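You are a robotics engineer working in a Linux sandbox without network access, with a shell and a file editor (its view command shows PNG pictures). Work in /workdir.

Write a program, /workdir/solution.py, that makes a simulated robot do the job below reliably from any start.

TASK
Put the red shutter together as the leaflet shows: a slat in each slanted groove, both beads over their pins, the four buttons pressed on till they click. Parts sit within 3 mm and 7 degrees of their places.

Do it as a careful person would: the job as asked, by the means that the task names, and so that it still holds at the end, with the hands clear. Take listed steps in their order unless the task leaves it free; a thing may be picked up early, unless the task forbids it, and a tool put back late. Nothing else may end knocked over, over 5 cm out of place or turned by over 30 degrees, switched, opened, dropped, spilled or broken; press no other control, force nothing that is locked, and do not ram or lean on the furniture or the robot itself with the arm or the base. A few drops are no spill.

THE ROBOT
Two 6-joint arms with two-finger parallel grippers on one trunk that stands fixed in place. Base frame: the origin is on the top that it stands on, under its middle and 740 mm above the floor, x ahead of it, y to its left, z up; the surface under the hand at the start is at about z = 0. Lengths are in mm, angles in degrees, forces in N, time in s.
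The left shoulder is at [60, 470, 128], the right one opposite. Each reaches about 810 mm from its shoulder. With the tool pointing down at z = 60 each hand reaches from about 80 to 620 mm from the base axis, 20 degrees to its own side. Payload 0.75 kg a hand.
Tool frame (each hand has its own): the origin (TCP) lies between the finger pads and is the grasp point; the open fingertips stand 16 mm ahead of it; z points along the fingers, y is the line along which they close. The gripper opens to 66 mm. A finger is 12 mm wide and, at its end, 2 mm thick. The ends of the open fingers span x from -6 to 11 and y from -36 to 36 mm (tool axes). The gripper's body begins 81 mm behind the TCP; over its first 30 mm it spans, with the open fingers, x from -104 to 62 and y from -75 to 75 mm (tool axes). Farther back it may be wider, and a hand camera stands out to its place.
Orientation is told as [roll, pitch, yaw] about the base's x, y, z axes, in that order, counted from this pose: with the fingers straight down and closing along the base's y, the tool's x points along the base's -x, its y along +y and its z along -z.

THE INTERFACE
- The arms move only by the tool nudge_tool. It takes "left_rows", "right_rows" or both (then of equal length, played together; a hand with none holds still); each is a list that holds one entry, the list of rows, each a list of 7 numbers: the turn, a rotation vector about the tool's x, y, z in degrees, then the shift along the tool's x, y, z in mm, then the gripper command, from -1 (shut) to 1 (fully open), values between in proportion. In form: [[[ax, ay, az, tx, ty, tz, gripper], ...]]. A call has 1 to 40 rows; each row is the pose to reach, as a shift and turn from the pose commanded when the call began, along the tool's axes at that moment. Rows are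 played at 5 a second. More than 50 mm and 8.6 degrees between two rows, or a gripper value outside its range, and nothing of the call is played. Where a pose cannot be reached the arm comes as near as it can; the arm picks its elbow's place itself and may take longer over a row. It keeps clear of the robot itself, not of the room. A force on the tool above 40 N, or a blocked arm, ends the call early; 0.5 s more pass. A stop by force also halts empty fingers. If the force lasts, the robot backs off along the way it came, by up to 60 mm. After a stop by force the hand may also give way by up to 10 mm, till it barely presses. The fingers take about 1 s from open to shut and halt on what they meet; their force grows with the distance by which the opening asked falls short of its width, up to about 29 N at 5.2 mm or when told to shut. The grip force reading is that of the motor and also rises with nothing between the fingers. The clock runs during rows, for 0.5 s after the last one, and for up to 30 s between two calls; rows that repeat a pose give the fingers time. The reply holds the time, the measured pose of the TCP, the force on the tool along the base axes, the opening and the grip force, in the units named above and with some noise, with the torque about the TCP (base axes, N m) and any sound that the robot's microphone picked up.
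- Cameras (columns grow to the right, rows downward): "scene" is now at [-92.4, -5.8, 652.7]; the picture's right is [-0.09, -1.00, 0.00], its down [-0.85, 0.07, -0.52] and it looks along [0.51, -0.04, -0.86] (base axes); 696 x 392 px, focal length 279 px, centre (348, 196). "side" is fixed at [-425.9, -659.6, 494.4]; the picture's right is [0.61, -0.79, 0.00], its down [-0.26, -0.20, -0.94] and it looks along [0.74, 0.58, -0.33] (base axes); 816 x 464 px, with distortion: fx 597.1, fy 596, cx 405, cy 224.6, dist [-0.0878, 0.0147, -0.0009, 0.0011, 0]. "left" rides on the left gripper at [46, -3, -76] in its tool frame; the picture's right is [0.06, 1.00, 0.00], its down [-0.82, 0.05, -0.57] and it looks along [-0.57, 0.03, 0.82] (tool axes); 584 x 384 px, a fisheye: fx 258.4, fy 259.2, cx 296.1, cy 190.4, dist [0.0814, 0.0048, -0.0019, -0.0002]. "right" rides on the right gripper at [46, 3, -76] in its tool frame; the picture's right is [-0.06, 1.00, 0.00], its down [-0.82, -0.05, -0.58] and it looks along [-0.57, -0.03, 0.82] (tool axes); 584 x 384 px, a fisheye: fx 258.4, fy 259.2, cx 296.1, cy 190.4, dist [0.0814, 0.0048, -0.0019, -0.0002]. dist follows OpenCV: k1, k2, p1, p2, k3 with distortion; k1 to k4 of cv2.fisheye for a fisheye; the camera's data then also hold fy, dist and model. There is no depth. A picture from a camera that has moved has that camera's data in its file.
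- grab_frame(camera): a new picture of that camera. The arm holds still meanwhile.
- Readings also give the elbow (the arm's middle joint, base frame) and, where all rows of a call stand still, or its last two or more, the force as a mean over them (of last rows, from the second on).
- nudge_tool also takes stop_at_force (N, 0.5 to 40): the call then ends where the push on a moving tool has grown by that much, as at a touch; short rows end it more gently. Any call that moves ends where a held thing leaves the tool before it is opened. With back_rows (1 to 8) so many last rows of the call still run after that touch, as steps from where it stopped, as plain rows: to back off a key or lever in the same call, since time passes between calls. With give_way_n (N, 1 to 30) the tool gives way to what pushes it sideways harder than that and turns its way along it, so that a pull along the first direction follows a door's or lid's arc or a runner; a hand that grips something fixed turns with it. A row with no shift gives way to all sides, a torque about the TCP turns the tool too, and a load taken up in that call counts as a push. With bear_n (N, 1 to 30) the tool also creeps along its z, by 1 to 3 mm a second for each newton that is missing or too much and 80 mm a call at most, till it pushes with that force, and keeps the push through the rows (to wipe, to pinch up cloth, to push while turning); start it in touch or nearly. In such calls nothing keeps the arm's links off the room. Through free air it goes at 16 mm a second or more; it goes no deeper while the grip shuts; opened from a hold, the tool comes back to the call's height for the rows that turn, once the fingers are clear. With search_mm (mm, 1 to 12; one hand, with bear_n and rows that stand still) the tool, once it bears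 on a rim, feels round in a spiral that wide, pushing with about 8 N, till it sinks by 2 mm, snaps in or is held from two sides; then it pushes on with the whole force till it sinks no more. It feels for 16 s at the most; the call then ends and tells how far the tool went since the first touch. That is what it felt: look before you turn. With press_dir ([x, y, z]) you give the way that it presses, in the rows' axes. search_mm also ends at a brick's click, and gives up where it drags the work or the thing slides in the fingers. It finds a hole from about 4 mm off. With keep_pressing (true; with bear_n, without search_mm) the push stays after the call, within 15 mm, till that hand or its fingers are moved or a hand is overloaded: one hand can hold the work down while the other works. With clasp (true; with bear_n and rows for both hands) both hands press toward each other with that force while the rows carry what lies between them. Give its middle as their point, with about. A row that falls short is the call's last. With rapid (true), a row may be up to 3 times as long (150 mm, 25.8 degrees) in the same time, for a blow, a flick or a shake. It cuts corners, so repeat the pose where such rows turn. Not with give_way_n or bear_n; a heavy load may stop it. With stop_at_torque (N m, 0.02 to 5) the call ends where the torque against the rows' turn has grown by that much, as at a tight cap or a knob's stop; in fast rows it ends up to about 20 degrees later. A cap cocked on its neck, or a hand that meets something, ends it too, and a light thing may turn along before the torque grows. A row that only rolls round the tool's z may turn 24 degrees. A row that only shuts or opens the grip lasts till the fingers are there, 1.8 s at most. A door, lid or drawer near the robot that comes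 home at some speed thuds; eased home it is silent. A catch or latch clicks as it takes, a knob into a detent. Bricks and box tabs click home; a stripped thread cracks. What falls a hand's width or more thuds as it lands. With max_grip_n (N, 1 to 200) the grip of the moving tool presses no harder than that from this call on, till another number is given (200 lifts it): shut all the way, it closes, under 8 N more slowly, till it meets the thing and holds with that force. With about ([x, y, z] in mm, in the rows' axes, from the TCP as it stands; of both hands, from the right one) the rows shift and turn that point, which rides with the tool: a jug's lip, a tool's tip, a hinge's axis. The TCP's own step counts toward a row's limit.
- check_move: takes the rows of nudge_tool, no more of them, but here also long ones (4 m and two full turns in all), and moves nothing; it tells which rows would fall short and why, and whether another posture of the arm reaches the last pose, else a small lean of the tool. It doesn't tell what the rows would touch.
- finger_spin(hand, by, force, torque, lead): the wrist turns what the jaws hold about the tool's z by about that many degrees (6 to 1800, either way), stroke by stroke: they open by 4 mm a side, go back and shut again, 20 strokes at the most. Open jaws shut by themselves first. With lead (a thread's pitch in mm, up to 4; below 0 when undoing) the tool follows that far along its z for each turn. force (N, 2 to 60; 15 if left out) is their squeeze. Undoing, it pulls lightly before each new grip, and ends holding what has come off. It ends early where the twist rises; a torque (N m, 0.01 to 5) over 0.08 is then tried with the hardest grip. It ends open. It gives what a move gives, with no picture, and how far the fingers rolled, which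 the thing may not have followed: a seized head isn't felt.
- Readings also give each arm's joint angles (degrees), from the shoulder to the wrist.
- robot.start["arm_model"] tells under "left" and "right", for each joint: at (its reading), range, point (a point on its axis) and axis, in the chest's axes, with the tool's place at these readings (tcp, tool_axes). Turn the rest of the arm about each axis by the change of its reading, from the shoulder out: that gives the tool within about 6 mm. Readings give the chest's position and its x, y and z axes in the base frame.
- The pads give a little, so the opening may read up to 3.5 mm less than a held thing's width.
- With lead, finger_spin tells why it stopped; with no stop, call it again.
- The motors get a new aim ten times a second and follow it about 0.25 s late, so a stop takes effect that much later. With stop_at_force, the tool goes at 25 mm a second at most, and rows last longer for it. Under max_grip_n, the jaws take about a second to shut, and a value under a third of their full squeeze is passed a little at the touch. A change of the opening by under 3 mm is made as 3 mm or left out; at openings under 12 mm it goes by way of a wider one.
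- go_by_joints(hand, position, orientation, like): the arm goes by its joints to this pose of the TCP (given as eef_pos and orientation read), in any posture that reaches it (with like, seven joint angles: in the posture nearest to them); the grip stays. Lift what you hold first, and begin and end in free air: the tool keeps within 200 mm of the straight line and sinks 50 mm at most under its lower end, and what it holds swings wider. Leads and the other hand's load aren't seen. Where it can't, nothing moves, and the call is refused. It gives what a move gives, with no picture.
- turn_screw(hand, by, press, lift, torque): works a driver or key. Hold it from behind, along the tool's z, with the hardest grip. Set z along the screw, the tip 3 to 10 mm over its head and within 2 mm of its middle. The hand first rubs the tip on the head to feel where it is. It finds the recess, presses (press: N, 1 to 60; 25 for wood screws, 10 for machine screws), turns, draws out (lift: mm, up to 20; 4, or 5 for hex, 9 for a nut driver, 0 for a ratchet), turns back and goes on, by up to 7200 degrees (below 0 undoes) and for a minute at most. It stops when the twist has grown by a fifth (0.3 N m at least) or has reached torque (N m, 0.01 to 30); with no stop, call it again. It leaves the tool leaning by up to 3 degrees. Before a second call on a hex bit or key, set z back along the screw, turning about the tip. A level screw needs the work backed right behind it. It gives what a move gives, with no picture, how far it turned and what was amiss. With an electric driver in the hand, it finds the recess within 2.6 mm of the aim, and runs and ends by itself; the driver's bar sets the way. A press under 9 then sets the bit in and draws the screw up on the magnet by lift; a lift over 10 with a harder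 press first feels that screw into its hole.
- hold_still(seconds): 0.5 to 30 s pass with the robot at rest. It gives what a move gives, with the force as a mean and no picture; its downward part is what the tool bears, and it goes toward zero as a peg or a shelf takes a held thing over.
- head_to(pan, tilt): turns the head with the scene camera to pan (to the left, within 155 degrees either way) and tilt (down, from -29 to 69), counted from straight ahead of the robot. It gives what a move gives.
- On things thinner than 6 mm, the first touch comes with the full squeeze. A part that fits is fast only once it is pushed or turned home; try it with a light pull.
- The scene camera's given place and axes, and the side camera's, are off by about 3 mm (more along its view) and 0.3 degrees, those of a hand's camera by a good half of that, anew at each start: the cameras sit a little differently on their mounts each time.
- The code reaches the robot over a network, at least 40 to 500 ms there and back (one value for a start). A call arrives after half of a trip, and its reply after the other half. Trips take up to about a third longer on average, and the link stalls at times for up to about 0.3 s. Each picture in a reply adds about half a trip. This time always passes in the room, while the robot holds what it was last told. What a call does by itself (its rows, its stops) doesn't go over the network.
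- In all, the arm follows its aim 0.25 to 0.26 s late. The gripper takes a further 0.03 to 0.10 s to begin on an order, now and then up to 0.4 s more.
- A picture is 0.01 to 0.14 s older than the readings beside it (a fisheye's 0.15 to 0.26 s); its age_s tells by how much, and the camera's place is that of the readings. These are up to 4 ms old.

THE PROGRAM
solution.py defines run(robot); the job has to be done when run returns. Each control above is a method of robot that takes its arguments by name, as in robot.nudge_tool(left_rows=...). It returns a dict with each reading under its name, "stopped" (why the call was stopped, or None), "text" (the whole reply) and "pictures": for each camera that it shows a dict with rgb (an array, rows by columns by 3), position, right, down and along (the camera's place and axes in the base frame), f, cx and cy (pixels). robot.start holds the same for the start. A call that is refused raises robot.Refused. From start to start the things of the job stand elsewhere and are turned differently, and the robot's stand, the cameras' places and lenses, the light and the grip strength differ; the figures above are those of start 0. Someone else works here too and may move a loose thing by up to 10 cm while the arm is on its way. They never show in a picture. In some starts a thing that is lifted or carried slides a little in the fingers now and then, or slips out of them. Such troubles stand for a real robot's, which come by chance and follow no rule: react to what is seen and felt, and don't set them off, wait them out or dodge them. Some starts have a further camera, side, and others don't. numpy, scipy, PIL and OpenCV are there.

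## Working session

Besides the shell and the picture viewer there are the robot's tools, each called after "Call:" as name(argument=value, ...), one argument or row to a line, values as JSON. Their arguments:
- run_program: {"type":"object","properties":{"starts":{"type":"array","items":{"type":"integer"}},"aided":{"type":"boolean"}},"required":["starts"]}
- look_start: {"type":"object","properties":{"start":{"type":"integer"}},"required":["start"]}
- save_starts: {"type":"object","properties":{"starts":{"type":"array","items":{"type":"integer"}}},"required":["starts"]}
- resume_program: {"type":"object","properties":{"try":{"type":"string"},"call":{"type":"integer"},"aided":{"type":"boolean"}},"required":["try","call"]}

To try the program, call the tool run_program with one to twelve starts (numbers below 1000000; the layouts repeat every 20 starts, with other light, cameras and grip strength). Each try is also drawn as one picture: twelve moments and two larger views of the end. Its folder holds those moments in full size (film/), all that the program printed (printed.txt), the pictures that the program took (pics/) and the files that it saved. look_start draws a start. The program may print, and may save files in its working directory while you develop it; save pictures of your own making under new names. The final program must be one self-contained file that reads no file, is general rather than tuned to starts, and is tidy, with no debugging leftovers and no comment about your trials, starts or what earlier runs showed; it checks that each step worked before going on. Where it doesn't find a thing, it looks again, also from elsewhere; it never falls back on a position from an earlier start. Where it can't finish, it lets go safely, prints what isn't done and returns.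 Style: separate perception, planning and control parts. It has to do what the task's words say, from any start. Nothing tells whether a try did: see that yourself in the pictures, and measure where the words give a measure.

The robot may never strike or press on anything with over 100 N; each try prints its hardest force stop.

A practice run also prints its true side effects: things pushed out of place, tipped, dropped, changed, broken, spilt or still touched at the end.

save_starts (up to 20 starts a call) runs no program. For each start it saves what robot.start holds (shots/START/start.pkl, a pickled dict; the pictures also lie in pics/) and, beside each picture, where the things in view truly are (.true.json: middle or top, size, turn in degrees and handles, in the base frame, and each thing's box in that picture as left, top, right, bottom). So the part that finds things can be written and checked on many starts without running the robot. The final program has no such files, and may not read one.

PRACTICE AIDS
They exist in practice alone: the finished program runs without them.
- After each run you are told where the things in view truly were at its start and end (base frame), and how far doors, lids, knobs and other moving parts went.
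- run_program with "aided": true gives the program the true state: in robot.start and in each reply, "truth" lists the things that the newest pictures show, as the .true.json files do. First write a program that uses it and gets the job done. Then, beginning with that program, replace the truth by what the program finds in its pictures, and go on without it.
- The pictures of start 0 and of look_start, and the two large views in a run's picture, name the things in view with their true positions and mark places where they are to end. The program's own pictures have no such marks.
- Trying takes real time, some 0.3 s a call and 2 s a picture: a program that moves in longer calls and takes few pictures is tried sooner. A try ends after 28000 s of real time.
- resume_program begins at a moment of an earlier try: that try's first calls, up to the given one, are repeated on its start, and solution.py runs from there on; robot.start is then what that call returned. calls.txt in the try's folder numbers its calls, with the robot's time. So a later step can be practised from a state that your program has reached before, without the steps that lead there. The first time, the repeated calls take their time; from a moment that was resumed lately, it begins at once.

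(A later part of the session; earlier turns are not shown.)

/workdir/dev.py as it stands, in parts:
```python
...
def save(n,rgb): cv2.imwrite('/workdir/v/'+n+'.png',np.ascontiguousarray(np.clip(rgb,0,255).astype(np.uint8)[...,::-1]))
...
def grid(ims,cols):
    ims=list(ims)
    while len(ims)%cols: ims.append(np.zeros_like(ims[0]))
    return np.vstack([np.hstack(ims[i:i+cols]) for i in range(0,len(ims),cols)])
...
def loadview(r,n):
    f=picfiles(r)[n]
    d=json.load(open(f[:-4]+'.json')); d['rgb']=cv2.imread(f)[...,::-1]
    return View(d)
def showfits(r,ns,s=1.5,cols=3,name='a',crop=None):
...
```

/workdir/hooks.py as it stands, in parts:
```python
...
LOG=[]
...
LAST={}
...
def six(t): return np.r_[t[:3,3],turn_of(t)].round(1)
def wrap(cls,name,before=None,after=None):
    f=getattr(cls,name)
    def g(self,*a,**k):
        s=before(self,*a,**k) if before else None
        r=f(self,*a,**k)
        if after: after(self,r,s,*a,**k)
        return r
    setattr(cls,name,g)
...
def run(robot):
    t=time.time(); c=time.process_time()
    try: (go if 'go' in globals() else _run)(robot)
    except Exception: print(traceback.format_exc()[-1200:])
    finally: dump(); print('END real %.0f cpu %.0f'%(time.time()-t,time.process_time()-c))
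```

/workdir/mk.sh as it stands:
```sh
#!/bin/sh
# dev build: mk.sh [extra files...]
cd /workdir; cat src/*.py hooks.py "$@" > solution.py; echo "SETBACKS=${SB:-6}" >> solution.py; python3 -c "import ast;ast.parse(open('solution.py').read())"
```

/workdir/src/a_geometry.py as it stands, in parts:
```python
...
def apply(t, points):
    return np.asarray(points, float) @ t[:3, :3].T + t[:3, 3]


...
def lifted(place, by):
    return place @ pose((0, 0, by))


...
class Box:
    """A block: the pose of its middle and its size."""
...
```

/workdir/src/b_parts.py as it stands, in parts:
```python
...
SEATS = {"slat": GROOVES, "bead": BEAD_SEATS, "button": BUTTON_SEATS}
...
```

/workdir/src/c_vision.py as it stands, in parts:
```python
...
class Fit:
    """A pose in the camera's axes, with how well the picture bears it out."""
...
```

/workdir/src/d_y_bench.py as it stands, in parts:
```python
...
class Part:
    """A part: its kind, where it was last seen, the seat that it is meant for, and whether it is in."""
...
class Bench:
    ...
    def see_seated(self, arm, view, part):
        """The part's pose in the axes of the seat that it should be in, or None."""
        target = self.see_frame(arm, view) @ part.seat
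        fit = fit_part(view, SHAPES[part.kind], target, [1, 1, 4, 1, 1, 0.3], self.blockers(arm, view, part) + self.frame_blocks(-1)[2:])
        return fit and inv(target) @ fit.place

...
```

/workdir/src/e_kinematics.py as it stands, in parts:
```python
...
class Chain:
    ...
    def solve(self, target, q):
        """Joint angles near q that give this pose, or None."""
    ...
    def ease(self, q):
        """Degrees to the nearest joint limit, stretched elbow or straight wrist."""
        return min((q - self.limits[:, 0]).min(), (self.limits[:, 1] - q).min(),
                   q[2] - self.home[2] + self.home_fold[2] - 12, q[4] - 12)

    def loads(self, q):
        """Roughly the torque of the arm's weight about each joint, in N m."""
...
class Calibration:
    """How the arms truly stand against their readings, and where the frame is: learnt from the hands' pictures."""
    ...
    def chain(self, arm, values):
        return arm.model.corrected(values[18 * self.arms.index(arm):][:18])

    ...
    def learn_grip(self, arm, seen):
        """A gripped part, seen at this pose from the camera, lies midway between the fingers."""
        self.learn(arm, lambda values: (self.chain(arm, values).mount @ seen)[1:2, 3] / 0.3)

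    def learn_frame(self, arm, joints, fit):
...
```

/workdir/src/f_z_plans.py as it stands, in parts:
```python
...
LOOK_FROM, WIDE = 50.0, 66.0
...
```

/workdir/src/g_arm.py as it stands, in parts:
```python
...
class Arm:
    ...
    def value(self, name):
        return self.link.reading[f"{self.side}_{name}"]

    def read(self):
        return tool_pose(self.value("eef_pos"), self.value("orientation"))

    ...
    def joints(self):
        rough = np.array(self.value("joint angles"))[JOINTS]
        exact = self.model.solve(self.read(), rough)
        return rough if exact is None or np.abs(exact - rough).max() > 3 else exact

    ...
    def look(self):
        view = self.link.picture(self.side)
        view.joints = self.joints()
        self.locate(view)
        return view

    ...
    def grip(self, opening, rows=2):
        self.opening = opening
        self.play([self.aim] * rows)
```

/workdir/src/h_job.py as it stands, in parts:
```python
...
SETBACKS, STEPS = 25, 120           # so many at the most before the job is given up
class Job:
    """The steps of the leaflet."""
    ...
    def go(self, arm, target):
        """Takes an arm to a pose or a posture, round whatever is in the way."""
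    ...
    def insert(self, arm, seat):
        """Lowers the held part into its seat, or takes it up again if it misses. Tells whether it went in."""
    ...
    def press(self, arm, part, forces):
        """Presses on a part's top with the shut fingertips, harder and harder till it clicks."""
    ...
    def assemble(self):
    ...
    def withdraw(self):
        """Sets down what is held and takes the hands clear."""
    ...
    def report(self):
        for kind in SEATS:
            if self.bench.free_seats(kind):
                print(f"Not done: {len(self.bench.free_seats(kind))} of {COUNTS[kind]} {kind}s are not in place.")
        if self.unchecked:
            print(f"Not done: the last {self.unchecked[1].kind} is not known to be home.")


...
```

```bash
cd /workdir; for s in 5 6 10 11 12 13 14 15 16 17 18 19; do echo "== $s: $(grep -h 'Setback' runs/021_start$s/printed.txt | sort | uniq -c | tr '\n' ';')"; grep -h '^  \[' runs/021_start$s/printed.txt | grep -v 'heard: snap$' | grep -v 'passed its limit' | cut -c1-220; done; head -c 5500 runs/021_start5/printed.txt
```

```text
== 5:       2 Setback: a bead missed its seat.;      1 Setback: a slat had to be pushed home.;      1 Setback: a slat is not in the fingers.;      1 Setback: a slat is not where it was.;      2 Setback: a slat missed its seat.;
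  [162] nudge_tool stopped in row 7 (left hand): the held thing left the tool; the commanded pose is now the measured one 
== 6:       1 Setback: a bead missed its seat.;      1 Setback: a slat missed its seat.;
== 10:       1 Setback: a pose is out of reach.;      1 Setback: a slat missed its seat.;
== 11:       3 Setback: a button did not click.;      2 Setback: a slat had to be pushed home.;
== 12:       1 Setback: a button did not click.;      1 Setback: a button missed its seat.;
== 13:       2 Setback: a slat is not where it was.;      4 Setback: a slat missed its seat.;      1 Setback: no slat is in reach.;
== 14:       1 Setback: a pose is out of reach.;      1 Setback: a slat missed its seat.;
== 15:       1 Setback: a bead missed its seat.;      1 Setback: a button is not where it was.;      1 Setback: a slat is not in the fingers.;      1 Setback: a slat missed its seat.;
  [127] nudge_tool stopped in row 1 (left hand): the held thing left the tool; the commanded pose is now the measured one 
== 16:       1 Setback: a slat is not in its seat.;      6 Setback: a slat missed its seat.;
== 17:       6 Setback: a button did not click.;      1 Setback: a slat missed its seat.;
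== 18:       1 Setback: a bead missed its seat.;      6 Setback: a pose is out of reach.;
== 19:       1 Setback: a slat missed its seat.;
c31 p12 look slat [ 280. -414.   24.] lacking 5
c34 p13 look slat [247. 227.  24.] lacking 0
c37 p14 look bead [139. -99.  16.] lacking 0
c39 p15 look button [-36. -96.   8.] lacking 3
c42 p16 look button [120. 274.   8.] lacking 2
c45 p17 look button [ 120. -368.    8.] lacking 1
c48 p18 look button [ 96. 160.   8.] lacking 1
c51 p19 look button [ 254. -322.    8.] lacking 0
c51 p19 TAKE slat [ 273. -381.   24.] -> [   0. -108.   32.] right 0 t=164
   p21 held d [ 0.4  0.1  0.6  0.  -0.9  0.1] 58/0.82 
   above [-0.2 -0.1 46.7 -0.1  0.1  0.1] right
   p22 stage [-0.2  0.  30.2 -0.1 -0.6 -0.2] F [1.7, 0.1, 3.8] d [-0.3 -0.   0.7 -0.  -0.7  0. ] 55/0.82 
   last [-0.3  0.6 22.5 -0.1 -0.   0.1] F [-4.0, -5.0, 1.2]
   p23 seated [ 0.1  0.  -1.3 -0.   0.3 -0. ] 468/0.97 55/0.91
c67 p23 TAKE slat [ 282. -413.   24.] -> [  0. -76.  32.] right 0 t=199
   p25 held d [ 1.3 -0.1 -0.5  0.3 -0.   0. ] 57/0.80 
   above [-0.2  0.6 47.4  0.1  0.  -0.1] right
   p26 stage [ 0.3  0.  29.8 -0.  -0.5 -0. ] F [1.3, 0.0, 3.1] d [-0.9  0.1  1.  -0.  -0.6 -0. ] 53/0.80 
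   last [ 0.8  0.2 23.2  0.1 -0.3 -0.1] F [-3.5, -2.8, 0.5]
   p27 seated [ 0.3 -0.3 -1.3  0.1 -0.1 -0. ] 465/0.98 71/0.99
c86 p27 TAKE slat [ 291. -446.   24.] -> [  0. -43.  32.] right 0 t=240
   p29 held d [ 1.1 -0.   0.3 -0.  -0.8  0. ] 65/0.86 
   above [-0.8 -0.2 46.6 -0.1  0.1  0.1] right
   p30 stage [-1.1 -0.5 30.1 -0.4 -0.4  0.1] F [-2.3, -2.7, 1.0] d [-0.3  0.1  0.4 -0.  -0.7 -0. ] 63/0.86 
   last [-0.2  0.3 22.  -0.  -0.1  0.1] F [-4.2, -5.8, 1.9]
   p31 seated [ 0.7 -0.1 -0.3  0.   0.4 -0. ] 463/0.98 62/0.91
c105 p31 TAKE slat [ 300. -479.   24.] -> [  0. -10.  32.] right 0 t=278
   p33 held d [ 0.4 -0.   0.2 -0.  -0.5  0. ] 65/0.90 
   above [-0.4 -0.2 47.  -0.3  0.2 -0. ] right
   p34 stage [-0.4 -0.4 29.7 -0.1 -0.6  0. ] F [-1.6, -2.6, 2.9] d [-0.2  0.1  0.9  0.  -0.8 -0.1] 60/0.88 
   last [ 0.2  0.6 21.9  0.1 -0.2  0.1] F [-4.7, -4.5, 1.7]
   p35 seated [ 0.5 -0.1 -0.8  0.   0.3 -0. ] 440/0.98 59/0.92
c120 p35 TAKE slat [269. 326.  24.] -> [ 0. 23. 32.] left 0 t=311
c126 p36  PASS
   p37 held d [-0.8  0.   1.2  0.  -0.1  0.1] 52/0.82 
   p38 offered [ 0.5 -0.  -1.2 -0.   0.2 -0.3] 86/1.00
   p39 held d [ 0.2 -0.1 -0.  -0.  -0.3  0.1] 62/0.84 
   above [-0.3  0.1 46.3  0.   0.   0. ] right
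   p40 stage [ 1.6  2.8 34.2  0.5 -2.6  0.3] F [-3.8, -10.2, 7.2] d [-1.9  0.2 -1.3 -0.1 -2.5 -0.1] 49/0.75 
   MISS
Setback: a slat missed its seat.
   p41 held d [ 1.  -0.2  1.9 -0.   0.8  0.1] 56/0.80 
   above [-0.3  0.  46.6  0.1 -0.1  0.1] right
   p42 stage [ 0.2  0.4 31.5  0.1 -0.4 -0. ] F [-3.5, -4.8, 1.3] d [-0.1  0.   0.4  0.  -0.3 -0. ] 59/0.82 
   last [-0.2  0.5 21.9  0.2 -0.   0.1] F [-3.7, -5.7, 1.2]
   p43 seated [ 0.2 -0.2 -1.   0.1  0.2 -0. ] 416/0.96 74/0.99
c156 p43 TAKE slat [261. 293.  24.] -> [ 0. 56. 32.] left 0 t=393
  [162] nudge_tool stopped in row 7 (left hand): the held thing left the tool; the commanded pose is now the measured one 
Setback: a slat is not in the fingers.
c165 p45 look slat [263. 293.   0.] lacking 0
c165 p45 TAKE slat [260. 294.  24.] -> [ 0. 56. 32.] left 0 t=410
c170 p46  PASS
   p47 held d [0. 0. 0. 0. 0. 0.] 42/0.67 NOFIT
   p48 offered [-0.7  0.  -0.3  0.   0.  -0.2] 84/0.98
   p49 held d [-6.2 -0.  -0.8 -0.2  0.1 -0.1] 55/0.80 
   above [-0.4  0.1 46.2 -0.   0.1 -0.1] right
   p50 stage [-0.5  0.2 30.8  0.1 -0.2 -0.3] F [-3.9, -8.8, 2.1] d [ 0.4  0.   0.7 -0.  -0.2  0.1] 62/0.87 
   last [ 0.   0.3 21.   0.2 -0.1 -0.2] F [-2.5, -8.4, -0.1]
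   p51 seated [ 1.9 -0.  11.9  1.3  1.3 -0. ] 397/0.93 77/1.00
   push 5.0 [291.4, -40.4, 57.0] [-5.5, -13.6, 9.2]
   push 10.0 [291.6, -40.3, 57.0] [-0.6, -10.8, 16.0]
Setback: a slat had to be pushed home.
   p52 seated [ 0.7 -0.1 -0.4  0.   0.4 -0.1] 396/0.92 68/0.95
c200 p52 TAKE slat [254. 260.  24.] -> [ 0. 90. 32.] left 0 t=489
c206 p53  PASS
   p54 held d [0. 0. 0. 0. 0. 0.] 40/0.65 NOFIT
   p55 offered [-0.3  0.2 -0.4 -0.   0.1 -0.1] 83/0.98
   p56 held d [-1.2 -0.1  0.2 -0.  -0.6  0.2] 61/0.87 
   above [-0.3  0.7 47.1  0.3  0.  -0.1] right
   p57 stage [-0.6  1.2 31.2  0.5  0.  -0.6] F [-2.9, -7.2, 1.3] d [ 0.  -0.1 -0.1 -0.   0.1  0.1] 57/0.83 
   last [-1.1  0.8 22.   0.3 -0.2  0.1] F [-3.8, -8.1, 1.7]
   p58 seated [ 0.6 -0.3 -1.6  0.1  0.1 -0.1] 323/0.94 73/0.98
c228 p58 TAKE slat [216. 200.  24.] -> [  0. 122.  32.] left 0 t=558
Setback: a slat is not where it was.
c233 p60 look slat [216. 200.   0.] lacking 0
c233 p60 TAKE slat [244. 228.  24.] -> [  0. 122.  32.] left 0 t=570
c238 p61  PASS
   p62 held d [-0.7  0.   0.9  0.  -0.3  0. ] 50/0.80 
   p63 offered [ 0.8  0.2 -0.5 -0.   0.1 -0.3] 84/0.94
   p64 held d [-2.  -0.   0.6 -0.  -0.5  0. ] 60/0.86 
   above [-1.2 -2.4 46.1 -0.3  0.2 -0.4] right
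   p65 stage [-0.4  2.3 33.6  0.4 -0.8 -0.4] F [-5.6, -14.1, 5.4] d [-0.4  0.   0.5 -0.  -0.8  0.1] 56/0.82 
   MISS
Setback: a slat missed its seat.
   p66 held d [-2.9 -0.   2.7  0.  -1.3  0.1] 60/0.88 
   above [-0.   0.5 46.7  0.1 -0.   0.4] right
   p67 stage [-0.2  2.4 32.8  0.9 -0.9 -0.9] F [-4.3, -7.6, 0.7] d [ 2.  -0.2 -0.2 -0.  -0.7  0.3] 58/0.84 
   last [ 0.1  0.5 22.8  0.1  0.3 -0.3] F [-3.9, -8.0, 0.0]
   p68 seated [ 0.5 -0.2 -1.4  0.1  0.1 -0. ] 321/0.92 62/0.95
c269 p68 TAKE slat [237. 195.  24.] -> [  0. 156.  32.] left 0 t=649
   p70 held d [ 0.3  0.1  0.4  0.  -0.7  0. ] 57/0.89 
   above [-0.2 -0.5 45.7  0.  -0.1 -0.2] left
   p71 stage [-0.4 -0.7 32.6  0.  -1.2 -0.1] F [4.4, -15.3, -0.3] d [-0.2 -0.  -0.5  0.  -1.1 -0. ] 51/0.89
```

```bash
cd /workdir && python3 - <<'EOF'
s=open('hooks.py').read()
s=s.replace("LOG=[]\n","LOG=[]\nimport builtins\n_TXT=open('log.txt','w')\ndef print(*a):\n    builtins.print(*a,file=_TXT,flush=True)\n    if str(a[0]).startswith(('Giving','Not done','END','Traceback','The ')): builtins.print(*a)\n")
open('hooks.py','w').write(s)
EOF
grep -n -A14 'TAKE slat' runs/021_start16/printed.txt | sed -n '30,62p' | cut -c1-170; grep -n 'TAKE\|look\|Setback' runs/021_start13/printed.txt | cut -c1-120 | head -40
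```

```text
38-   above [ 0.2 -0.7 46.4 -0.1  0.1  0.1] right
39-   p40 stage [-0.1 -0.  30.  -0.  -0.3  0. ] F [-4.7, -7.5, 0.6] d [-0.2 -0.   0.5 -0.  -0.4  0. ] 59/0.88 
40-   last [-0.8  0.2 22.2  0.2 -0.2 -0.1] F [-3.8, -6.1, -0.1]
41-   p41 seated [ 0.4 -0.1 -0.9  0.   0.3 -0.1] 378/0.97 63/0.95
42:c141 p41 TAKE slat [454. 339.  24.] -> [ 0. 56. 32.] left 0 t=314
43-c147 p42  PASS
44-   p43 held d [ 1.   0.   0.2 -0.   0.2 -0.1] 60/0.91 
45-   p44 offered [-0.9 -1.3 -0.9  0.   0.  -0.1] 86/1.00
46-   p45 held d [-0.  -0.1 -0.3 -0.  -0.8 -0.1] 57/0.84 
47-   above [-0.1  0.5 47.  -0.  -0.2 -0.3] right
48-   p46 stage [-0.2  0.6 30.8 -0.  -0.6  0.2] F [-3.5, -5.5, 1.7] d [-0.1  0.1  0.6 -0.  -0.4 -0. ] 59/0.86 
49-   last [-0.8  0.5 21.8  0.   0.2  0. ] F [-1.0, -1.1, 1.4]
50-   p47 seated [ 0.1 -0.2 -1.2  0.1  0.  -0. ] 353/0.97 64/0.94
51:c166 p47 TAKE slat [454. 407.  24.] -> [ 0. 90. 32.] left 10 t=373
52-   p49 held d [ 0.4  0.3  0.3 -0.2 -0.4 -0.1] 63/0.78 
53-   above [ 0.1 -0.2 48.5 -0.2 -0.1  0.2] left
54-   p50 stage [ 7.4  0.7 34.7 -1.3  5.6  0.1] F [7.1, -13.9, 2.2] d [-7.5 -0.2  4.2  0.2  5.9 -0.1] 57/0.76 
55-   MISS
56-Setback: a slat missed its seat.
57-   p51 held d [-5.1  0.1  2.4 -0.3  0.4  0.1] 65/0.77 
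58-   above [-0.4 -0.4 46.8 -0.   0.1 -0.1] left
59-   p52 stage [ 2.6  2.1 36.6 -1.5  2.1  0.1] F [6.0, -13.6, 4.9] d [-1.6 -0.1  4.3  0.1  2.8 -0. ] 66/0.80 
60-   MISS
61-Setback: a slat missed its seat.
62-   p53 held d [-0.1  0.   0.1 -0.  -0.  -0.1] 67/0.80 
63-   above [-0.1 -0.1 46.3  0.1  0.  -0.2] left
64-   p54 stage [ 2.8  0.8 37.  -1.1  1.9 -0.2] F [4.3, -12.5, 4.0] d [-2.3 -0.1  3.   0.1  2.3 -0. ] 66/0.80 
65-   MISS
--
88:c246 p69 TAKE slat [453. 272.  24.] -> [ 0. 90. 32.] left 10 t=596
89-   p71 held d [ 5.4 -0.1 -2.2 -0.4 -0.9  0.2] 50/0.73 
90-   above [-0.4 -0.4 48.  -0.2 -0.2 -0. ] left
91-   p72 stage [-2.2  0.3 36.  -0.4 -0.1  0.3] F [6.0, -12.5, 1.4] d [0. 0. 0. 0. 0. 0.] 44/0.70 NOFIT
1:c31 p12 look slat [313. 251.  24.] lacking 4
2:c34 p13 look slat [ 458. -355.   24.] lacking 0
3:c36 p14 look bead [234. -95.  16.] lacking 0
4:c39 p15 look button [190. 282.   8.] lacking 3
5:c41 p16 look button [298. 452.   8.] lacking 2
6:c44 p17 look button [ 114. -366.    8.] lacking 1
7:c46 p18 look button [ 254. -314.    8.] lacking 0
8:c46 p18 TAKE slat [ 455. -425.   24.] -> [   0. -108.   32.] right 0 t=143
13:Setback: a slat missed its seat.
19:c72 p24 TAKE slat [ 460. -358.   24.] -> [  0. -76.  32.] right 0 t=204
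20:Setback: a slat is not where it was.
21:c76 p26 look slat [ 460. -358.    0.] lacking 0
22:c76 p26 TAKE slat [ 465. -321.   24.] -> [  0. -76.  32.] right 0 t=212
28:c95 p30 TAKE slat [ 462. -292.   24.] -> [  0. -43.  32.] right 0 t=255
34:c111 p34 TAKE slat [ 437. -257.   24.] -> [  0. -10.  32.] right 10 t=289
35:Setback: a slat is not where it was.
36:c115 p36 look slat [ 437. -257.    0.] lacking 0
37:c115 p36 TAKE slat [317. 320.  24.] -> [  0. -10.  32.] left 0 t=297
46:c142 p42 TAKE slat [314. 286.  24.] -> [ 0. 23. 32.] left 0 t=373
55:c171 p48 TAKE slat [312. 252.  24.] -> [ 0. 56. 32.] left 0 t=451
64:c198 p54 TAKE slat [310. 219.  24.] -> [ 0. 90. 32.] left 0 t=522
72:Setback: a slat missed its seat.
77:Setback: a slat missed its seat.
83:c241 p64 TAKE slat [320. 354.  24.] -> [  0. 122.  32.] left 10 t=620
88:Setback: a slat missed its seat.
97:Setback: no slat is in reach.
```

```bash
cd /workdir && python3 - <<'EOF'
from dev import *
showfits('021_start16',[48,49,50,51,58,59],1.1,3)
EOF
```

```text
(no output)
```

View /workdir/v/a.png

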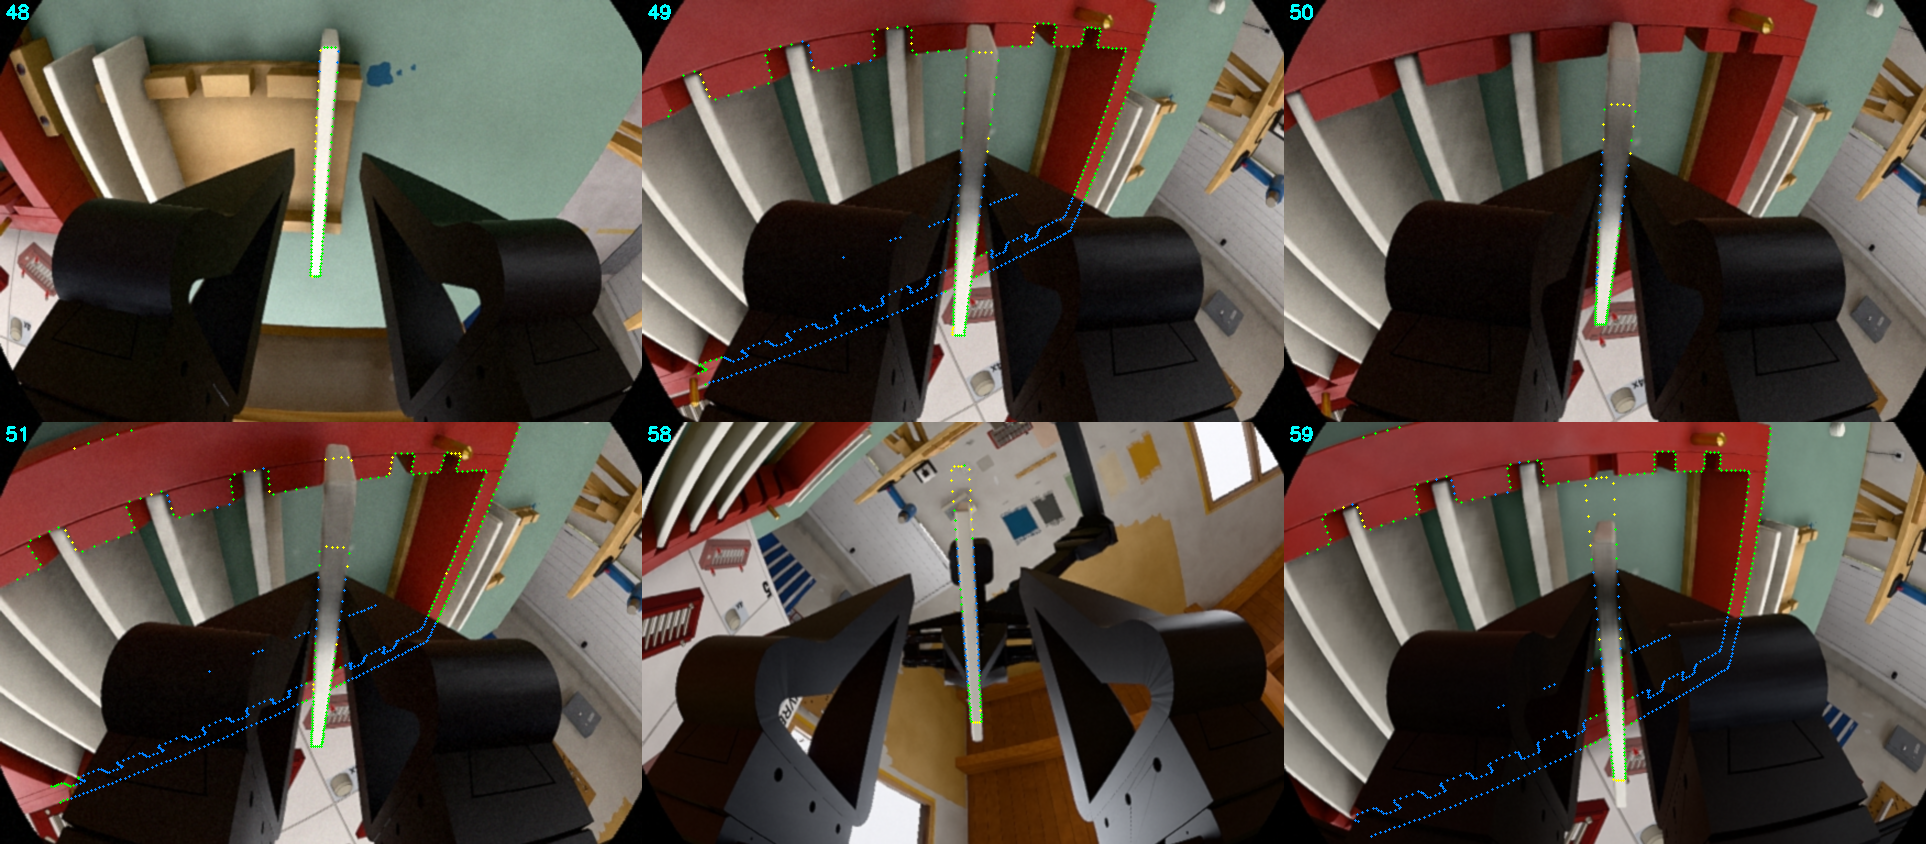

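```bash
cd /workdir && python3 - <<'EOF'
from dev import *
showfits('021_start13',[26,35,36],1.1,3)
EOF
sed -n '76,100p' runs/021_start13/printed.txt | tail -5; tail -12 runs/021_start18/printed.txt | head -3; grep -B3 -A3 'out of reach' runs/021_start10/printed.txt runs/021_start14/printed.txt | cut -c1-200
```

```text
   p72 seated [ 0.1 -0.1 -1.2  0.   0.2  0. ] 252/0.90 56/0.93
Setback: no slat is in reach.
Giving up: too much went wrong.
Not done: 1 of 9 slats are not in place.
Not done: 2 of 2 beads are not in place.
   push 17.0 [478.3, -208.0, 92.4] [5.1, 2.8, 22.2]
c315 p74 TAKE button [186. 387.   8.] -> [ 86. 130.  68.] left -14 t=714
Setback: a pose is out of reach.
runs/021_start10/printed.txt-   p44 seated [ 0.2 -0.1 -1.   0.   0.3  0. ] 329/0.95 58/0.96
runs/021_start10/printed.txt-c167 p44 TAKE slat [401. 305.  24.] -> [ 0. 90. 32.] left 10 t=454
runs/021_start10/printed.txt-   p46 held d [ 3.1 -0.   1.5  0.4 -3.4 -0.4] 50/0.74 
runs/021_start10/printed.txt:Setback: a pose is out of reach.
runs/021_start10/printed.txt-c175 p46  PASS
runs/021_start10/printed.txt-   p47 held d [ 0.6 -0.2 -1.7  0.3  1.1  0.1] 49/0.76 
runs/021_start10/printed.txt-   p48 offered [-5.5  0.2 -4.6  1.3  1.1  0. ] 81/0.79
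--
runs/021_start14/printed.txt-   above [-0.  -0.6 47.  -0.1 -0.  -0.2] left
runs/021_start14/printed.txt-   p51 stage [ 0.   0.1 31.5 -0.1  0.   0. ] F [8.9, -15.9, -0.6] d [-0.   0.   0.  -0.1 -0.  -0.1] 55/0.85 
runs/021_start14/printed.txt-   last [-0.5 -0.2 23.3 -0.1  0.   0.1] F [7.9, -14.6, 0.1]
runs/021_start14/printed.txt:Setback: a pose is out of reach.
runs/021_start14/printed.txt-   p52 seated [ 0.7 -0.2 -1.1  0.1  0.3 -0. ] 315/0.96 65/0.98
runs/021_start14/printed.txt-c191 p52 TAKE slat [262. 340.  24.] -> [  0. 122.  32.] left 0 t=518
runs/021_start14/printed.txt-   p54 held d [-0.1 -0.1  0.5  0.  -0.5  0.2] 61/0.88 
```

View /workdir/v/a.png

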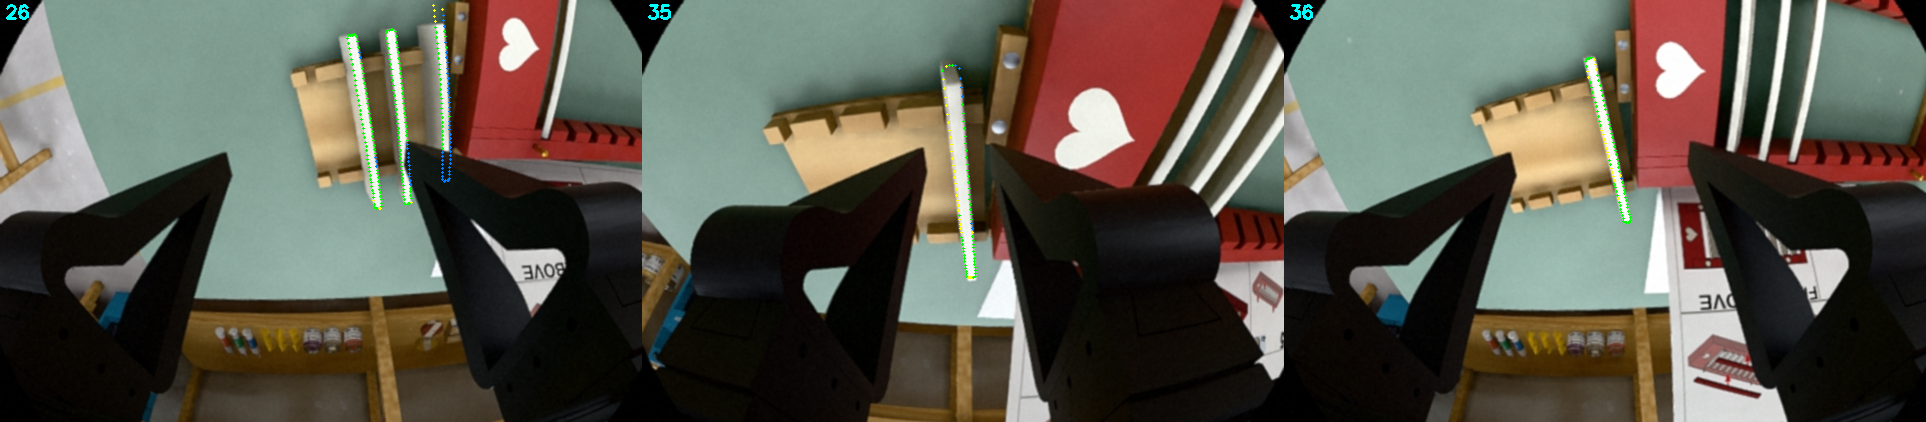

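```bash
cd /workdir && cat >> hooks.py <<'EOF'

# ---- snapshots
SNAPS=[]; SIGHT=[]
wrap(Calibration,'learn_grip',lambda C,arm,seen: SIGHT.append((arm.side,seen)))
wrap(Calibration,'learn_frame',lambda C,arm,joints,fit: SIGHT.append((arm.side,joints,fit.seen,fit.covariance)))
def seat_index(p): return next((i for i,s in enumerate(SEATS[p.kind]) if s is p.seat),None)
def snapshot(J,*a):
    B=J.bench; ix=lambda p: None if p is None else B.parts.index(p)
    SNAPS.append(copy.deepcopy(dict(n=J.link.n,p=J.link.p,frame=B.frame,leaflet=(B.leaflet.place,2*B.leaflet.half),first=B.calibration.first_frame,values=B.calibration.values,sight=list(SIGHT),
      parts=[(p.kind,p.place,seat_index(p),p.seated) for p in B.parts],stands=[(k,b.place,2*b.half) for k,b in B.stands],
      arms=[(a.aim,a.aim_known,a.opening,ix(a.part),a.held,a.friction.factors,a.friction.doubt) for a in J.arms],
      unchecked=J.unchecked and (J.arms.index(J.unchecked[0]),ix(J.unchecked[1]),J.unchecked[2]),trail=J.trail,clicked=J.link.clicked,
      reading={k:v for k,v in J.link.reading.items() if k not in('pictures','text','truth')})))
wrap(Job,'advance',snapshot)
def restore(robot,start,S):
    now=robot.start
    class R:
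        Refused=robot.Refused
        def __getattr__(s,k): return getattr(robot,k)
    r=R(); r.start=start; J=Job(r); B=J.bench
    J.link.reading.update(S['reading']); J.link.n=0; J.link.p=-1; J.link.clicked=S['clicked']
    B.frame=S['frame']; B.leaflet=Box(*S['leaflet']); C=B.calibration=Calibration(J.arms,S['first']); C.values=S['values']
    real=C.learn; C.learn=lambda arm,m: C.sightings.append([arm,m,None])
    for s in S['sight']:
        arm=J.arms[s[0]=='right']
        C.learn_grip(arm,s[1]) if len(s)==2 else C.learn_frame(arm,s[1],Fit(s[2],0,0,s[3]))
    del C.learn
    for a in J.arms: a.chain=C.chain(a,C.values)
    for kind,place,seat,seated in S['parts']:
        p=Part(kind,place); p.seat=None if seat is None else SEATS[kind][seat]; p.seated=seated; B.parts.append(p)
    B.stands=[(k,Box(p,s)) for k,p,s in S['stands']]
    for a,(aim,known,op,part,held,f,d) in zip(J.arms,S['arms']):
        a.aim,a.aim_known,a.opening,a.part,a.held=aim,known,op,None if part is None else B.parts[part],held; a.friction.factors,a.friction.doubt=f,d
    u=S['unchecked']; J.unchecked=u and (J.arms[u[0]],B.parts[u[1]],u[2]); J.trail=S['trail']
    return J
def slim(start):
    s=dict(start); s['pictures']={k:{**v,'rgb':np.zeros((8,8,3),np.uint8)} for k,v in start['pictures'].items()}; s.pop('truth',0); return s
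_init=Job.__init__
def __init__(J,robot): _init(J,robot); LAST['start']=slim(robot.start)
Job.__init__=__init__
def dump(): pickle.dump(LOG,open('log.pkl','wb')); pickle.dump((LAST.get('start'),SNAPS),open('snaps.pkl','wb'))
def carry_on(J):
    J.prepare=lambda: None
    try: J.assemble()
    except (Blocked,GiveUp) as t: print(f"Giving up: {t}.")
    J.withdraw(); J.report()
EOF
cat > replay.py <<'EOF'
# replay.py run srcdir : replays a logged run offline with that code to get snapshots
import sys,glob,pickle,os,json,cv2
run_,src=sys.argv[1:3]; d='/workdir/runs/'+run_
L=[l for l in pickle.load(open(d+'/log.pkl','rb')) if l[0]=='call']
files=sorted(glob.glob(d+'/pics/*.png'),key=lambda f:int(os.path.basename(f).split('_')[0]))
def pic(f): p=json.load(open(f[:-4]+'.json')); p['rgb']=cv2.imread(f)[...,::-1]; return p
later=[f for f in files if not os.path.basename(f).startswith('000')]
sys.path.insert(0,'/workdir'); import truth
os.makedirs('/tmp/rp'+run_,exist_ok=True); os.chdir('/tmp/rp'+run_)
exec(''.join(open(f).read() for f in sorted(glob.glob('/workdir/'+src+'/*.py')))+open('/workdir/hooks.py').read()); SETBACKS=6
class Rb:
    class Refused(Exception): pass
    start=truth.start(int(run_.split('start')[1]))
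    def __getattr__(s,name):
        def f(**k):
            l=L.pop(0); assert l[2]==name,(l[1],l[2],name)
            r=dict(l[4]); r['text']=''
            if name=='grab_frame': r['pictures']={k['camera']:pic(later.pop(0))}
            return r
        return f
run(Rb()); os.system('cp snaps.pkl log.txt '+d)
EOF
cat > mkres.py <<'EOF'
# mkres.py run [call] : lists the snapshots, or writes res.py for the one at that call
import sys,pickle,base64,zlib
start,S=pickle.load(open('/workdir/runs/'+sys.argv[1]+'/snaps.pkl','rb'))
if len(sys.argv)<3:
    print(' '.join('%d:%d%s%s'%(s['n'],sum(p[3] for p in s['parts']),'h'*any(a[3] is not None for a in s['arms']),'u'*bool(s['unchecked'])) for s in S))
else:
    s=[s for s in S if s['n']==int(sys.argv[2])][-1]
    open('/workdir/res.py','w').write("\nimport base64,zlib\nSTART,SNAP=pickle.loads(zlib.decompress(base64.b64decode(%r)))\ndef go(robot): (step if 'step' in globals() else carry_on)(restore(robot,START,SNAP))\n"%base64.b64encode(zlib.compress(pickle.dumps((start,s)))))
EOF
(timeout 560 python3 replay.py 021_start17 bak/src_021 & timeout 560 python3 replay.py 021_start15 bak/src_021; wait); python3 mkres.py 021_start17;  python3 mkres.py 021_start15; diff <(cut -c1-60 runs/021_start17/log.txt) <(cut -c1-60 runs/021_start17/printed.txt) | head -10
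```

```text
Giving up: too much went wrong.
Not done: 2 of 4 buttons are not in place.
Not done: the last button is not known to be home.
END real 115 cpu 113
END real 150 cpu 148
45:0 50:0h 61:1u 63:1 68:1h 80:2u 82:2 87:2h 96:3u 98:3 103:3h 112:4u 114:4 120:4h 129:4h 138:5u 140:5 146:5h 155:5h 163:6u 165:6 171:6h 180:6h 190:7u 192:7 198:7h 207:7h 217:7h 227:8u 229:8 235:8h 244:8h 253:9u 255:9 260:9h 272:10u 272:10 278:10h 289:11u 289:11 295:11h 309:12u 317:12 323:12h 336:13u 348:13u 360:13u 374:13u 387:13u 401:13u
42:0 47:0h 57:0h 69:1u 71:1 76:1h 85:2u 87:2 92:2h 102:3u 104:3 109:3h 118:4u 120:4 126:4h 127:4 130:4 135:4h 144:4h 152:5u 154:5 160:5h 169:5h 181:6u 183:6 191:6h 200:6h 208:7u 210:7 216:7h 225:7h 233:8u 235:8 243:8h 252:8h 261:9u 263:9 268:9h 277:9h 288:10u 288:10 294:10h 306:11u 306:11 312:11h 326:12u 333:12 336:12 338:12 343:12h 357:13u 369:13 376:13h 390:14u 397:14 403:14h 415:15u
1,18d0
<   [1] head_to  
<   [2] go_by_joints  
<   [3] nudge_tool  
<   [4] go_by_joints  
<   [5] nudge_tool  
<   [7] nudge_tool  
<   [9] nudge_tool  
<   [11] nudge_tool  
<   [13] nudge_tool  
```

```bash
cd /workdir && python3 mkres.py 021_start17 336 && cat > exp14.py <<'EOF'
def step(J):
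    arm,part,tool=J.unchecked
    J.go(arm,lifted(np.eye(4),45)@tool); arm.grip(WIDE); print(six(J.bench.see_seated(arm,arm.look(),part)))
    print('tool',six(tool),'z',tool[:3,2],'q',arm.joints(),'ease',arm.chain.ease(arm.joints()))
    _p=arm.push
    def push(point,force):
        q0=arm.joints(); r=_p(point,force); q=arm.joints(); a=arm.model.solve(arm.aim,q)
        print('   dq',q-q0,'aim-q',a-q,'tip',apply(arm.place(),(2,0,16))-point,'T',arm.value('ft_torque')); arm.look(); return r
    arm.push=push
    J.press(arm,part,(3,7,12,17,22,26))
EOF
./mk.sh res.py exp14.py
```

```text
(no output)
```

Call:
resume_program(
  try="021_start17",
  call=336,
)

```text
start 17: the program ran to its end; ended at 882 s after 18 calls; force stops 0; side effects: none; picture: runs/022_start17/film.png
truly, at the start (base frame, mm): shutter slat middle [464.0, 342.0, 24.0], turned 0.0 degrees; shutter slat middle [470.0, 309.0, 24.0], turned 0.0 degrees; shutter slat middle [476.0, 275.0, 24.0], turned 0.0 degrees; shutter slat middle [482.0, 242.0, 24.0], turned 0.0 degrees; shutter slat middle [489.0, 208.0, 24.0], turned 0.0 degrees; shutter slat middle [465.0, -379.0, 24.0], turned 0.0 degrees; shutter slat middle [446.0, -407.0, 24.0], turned 0.0 degrees; shutter slat middle [426.0, -435.0, 24.0], turned 0.0 degrees; shutter slat middle [407.0, -463.0, 24.0], turned 0.0 degrees; cover bead middle [169.0, -105.0, 17.0], turned -91.0 degrees; cover bead middle [218.0, -106.0, 17.0], turned -91.0 degrees; wooden button middle [249.0, 100.0, 8.0], turned -165.0 degrees; wooden button middle [283.0, 404.0, 8.0], turned 144.0 degrees; wooden button middle [192.0, -313.0, 8.0], turned -161.0 degrees; wooden button middle [248.0, -401.0, 8.0], turned 91.0 degrees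; red shutter frame middle [390.0, -80.0, 40.0], turned -90.0 degrees
truly, at the end (base frame, mm): shutter slat middle [390.0, -56.0, 32.0], turned -90.0 degrees; shutter slat middle [390.0, -23.0, 32.0], turned -90.0 degrees; shutter slat middle [390.0, 10.0, 32.0], turned -90.0 degrees; shutter slat middle [390.0, 43.0, 32.0], turned -90.0 degrees; shutter slat middle [390.0, 76.0, 32.0], turned -90.0 degrees; shutter slat middle [390.0, -89.0, 32.0], turned 90.0 degrees; shutter slat middle [391.0, -122.0, 32.0], turned 90.0 degrees; shutter slat middle [390.0, -155.0, 32.0], turned 90.0 degrees; shutter slat middle [390.0, -188.0, 32.0], turned 90.0 degrees; cover bead middle [477.0, -79.0, 56.0], turned -90.0 degrees; cover bead middle [304.0, -79.0, 56.0], turned -90.0 degrees; wooden button middle [477.0, 50.0, 69.0], turned -161.0 degrees; wooden button middle [283.0, 404.0, 8.0], turned 144.0 degrees; wooden button middle [192.0, -313.0, 8.0], turned -161.0 degrees; wooden button middle [476.0, -210.0, 68.0], turned 108.0 degrees; leaflet middle [615.0, -74.0, 133.0], turned -92.0 degrees
END real 44 cpu 0
```

```bash
cd /workdir && cat runs/022_start17/log.txt; python3 - <<'EOF'
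from dev import *
ims=[]
for n in (0,1,3,6):
    v=loadview('022_start17',n); ims.append(cv2.resize(v.rgb[60:260,190:400],None,fx=2.2,fy=2.2,interpolation=cv2.INTER_CUBIC))
save('a',grid(ims,4))
EOF
```

```text
   p0 seated [ 0.1 -0.1  0.6 -0.   0.  -0. ] 19/0.90 28/0.88
[ 0.1 -0.1  0.6 -0.   0.  -0. ]
tool [474.7  53.6  80.3  57.  157.3  -6.8] z [ 0.18 -0.15 -0.97] q [46.14 40.98 47.55 -1.6  77.3   5.26] ease 24.320755984252088
   push 3.0000000000000004 [477.2, 46.5, 96.0] [2.8, -1.9, 8.3]
   dq [-0.03  0.03  0.03  0.11  0.23  0.04] aim-q [ 0.03  0.08  0.11  0.03 -0.01 -0.01] tip [ 3.38 -2.21  2.42] T [0.26, 0.14, 0.0]
   push 7.000000000000001 [477.1, 46.6, 95.8] [1.1, -1.3, 12.5]
   dq [ 0.   -0.04  0.11 -0.   -0.07  0.  ] aim-q [0.02 0.66 0.39 0.21 0.55 0.02] tip [ 3.28 -2.11  2.22] T [0.0, 0.08, 0.0]
   push 12.000000000000002 [476.2, 47.5, 95.3] [6.0, -5.7, 21.0]
   dq [-0.01  0.03 -0.01  0.04  0.39 -0.02] aim-q [0.05 1.23 0.94 0.24 0.44 0.04] tip [ 2.28 -1.15  1.73] T [0.23, 0.24, 0.02]
   push 17.0 [476.2, 47.5, 95.2] [9.7, -9.9, 26.6]
   dq [-0.    0.    0.02 -0.   -0.02  0.  ] aim-q [0.06 1.89 1.35 0.35 1.18 0.01] tip [ 2.28 -1.15  1.63] T [0.11, 0.24, -0.01]
   push 22.0 [476.1, 47.5, 95.1] [12.5, -11.3, 31.0]
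   dq [-0.05 -0.03  0.08  0.17 -0.06  0.1 ] aim-q [ 0.13  2.56  1.72  0.26  1.56 -0.09] tip [ 2.15 -1.19  1.53] T [0.03, 0.25, 0.02]
   push 26.0 [476.1, 47.5, 95.1] [11.4, -11.1, 33.7]
   dq [-0.06 -0.02  0.03  0.2  -0.03 -0.02] aim-q [0.17 3.05 2.11 0.22 1.81 0.03] tip [ 2.11 -1.24  1.54] T [0.13, 0.11, 0.0]
END real 44 cpu 0
```

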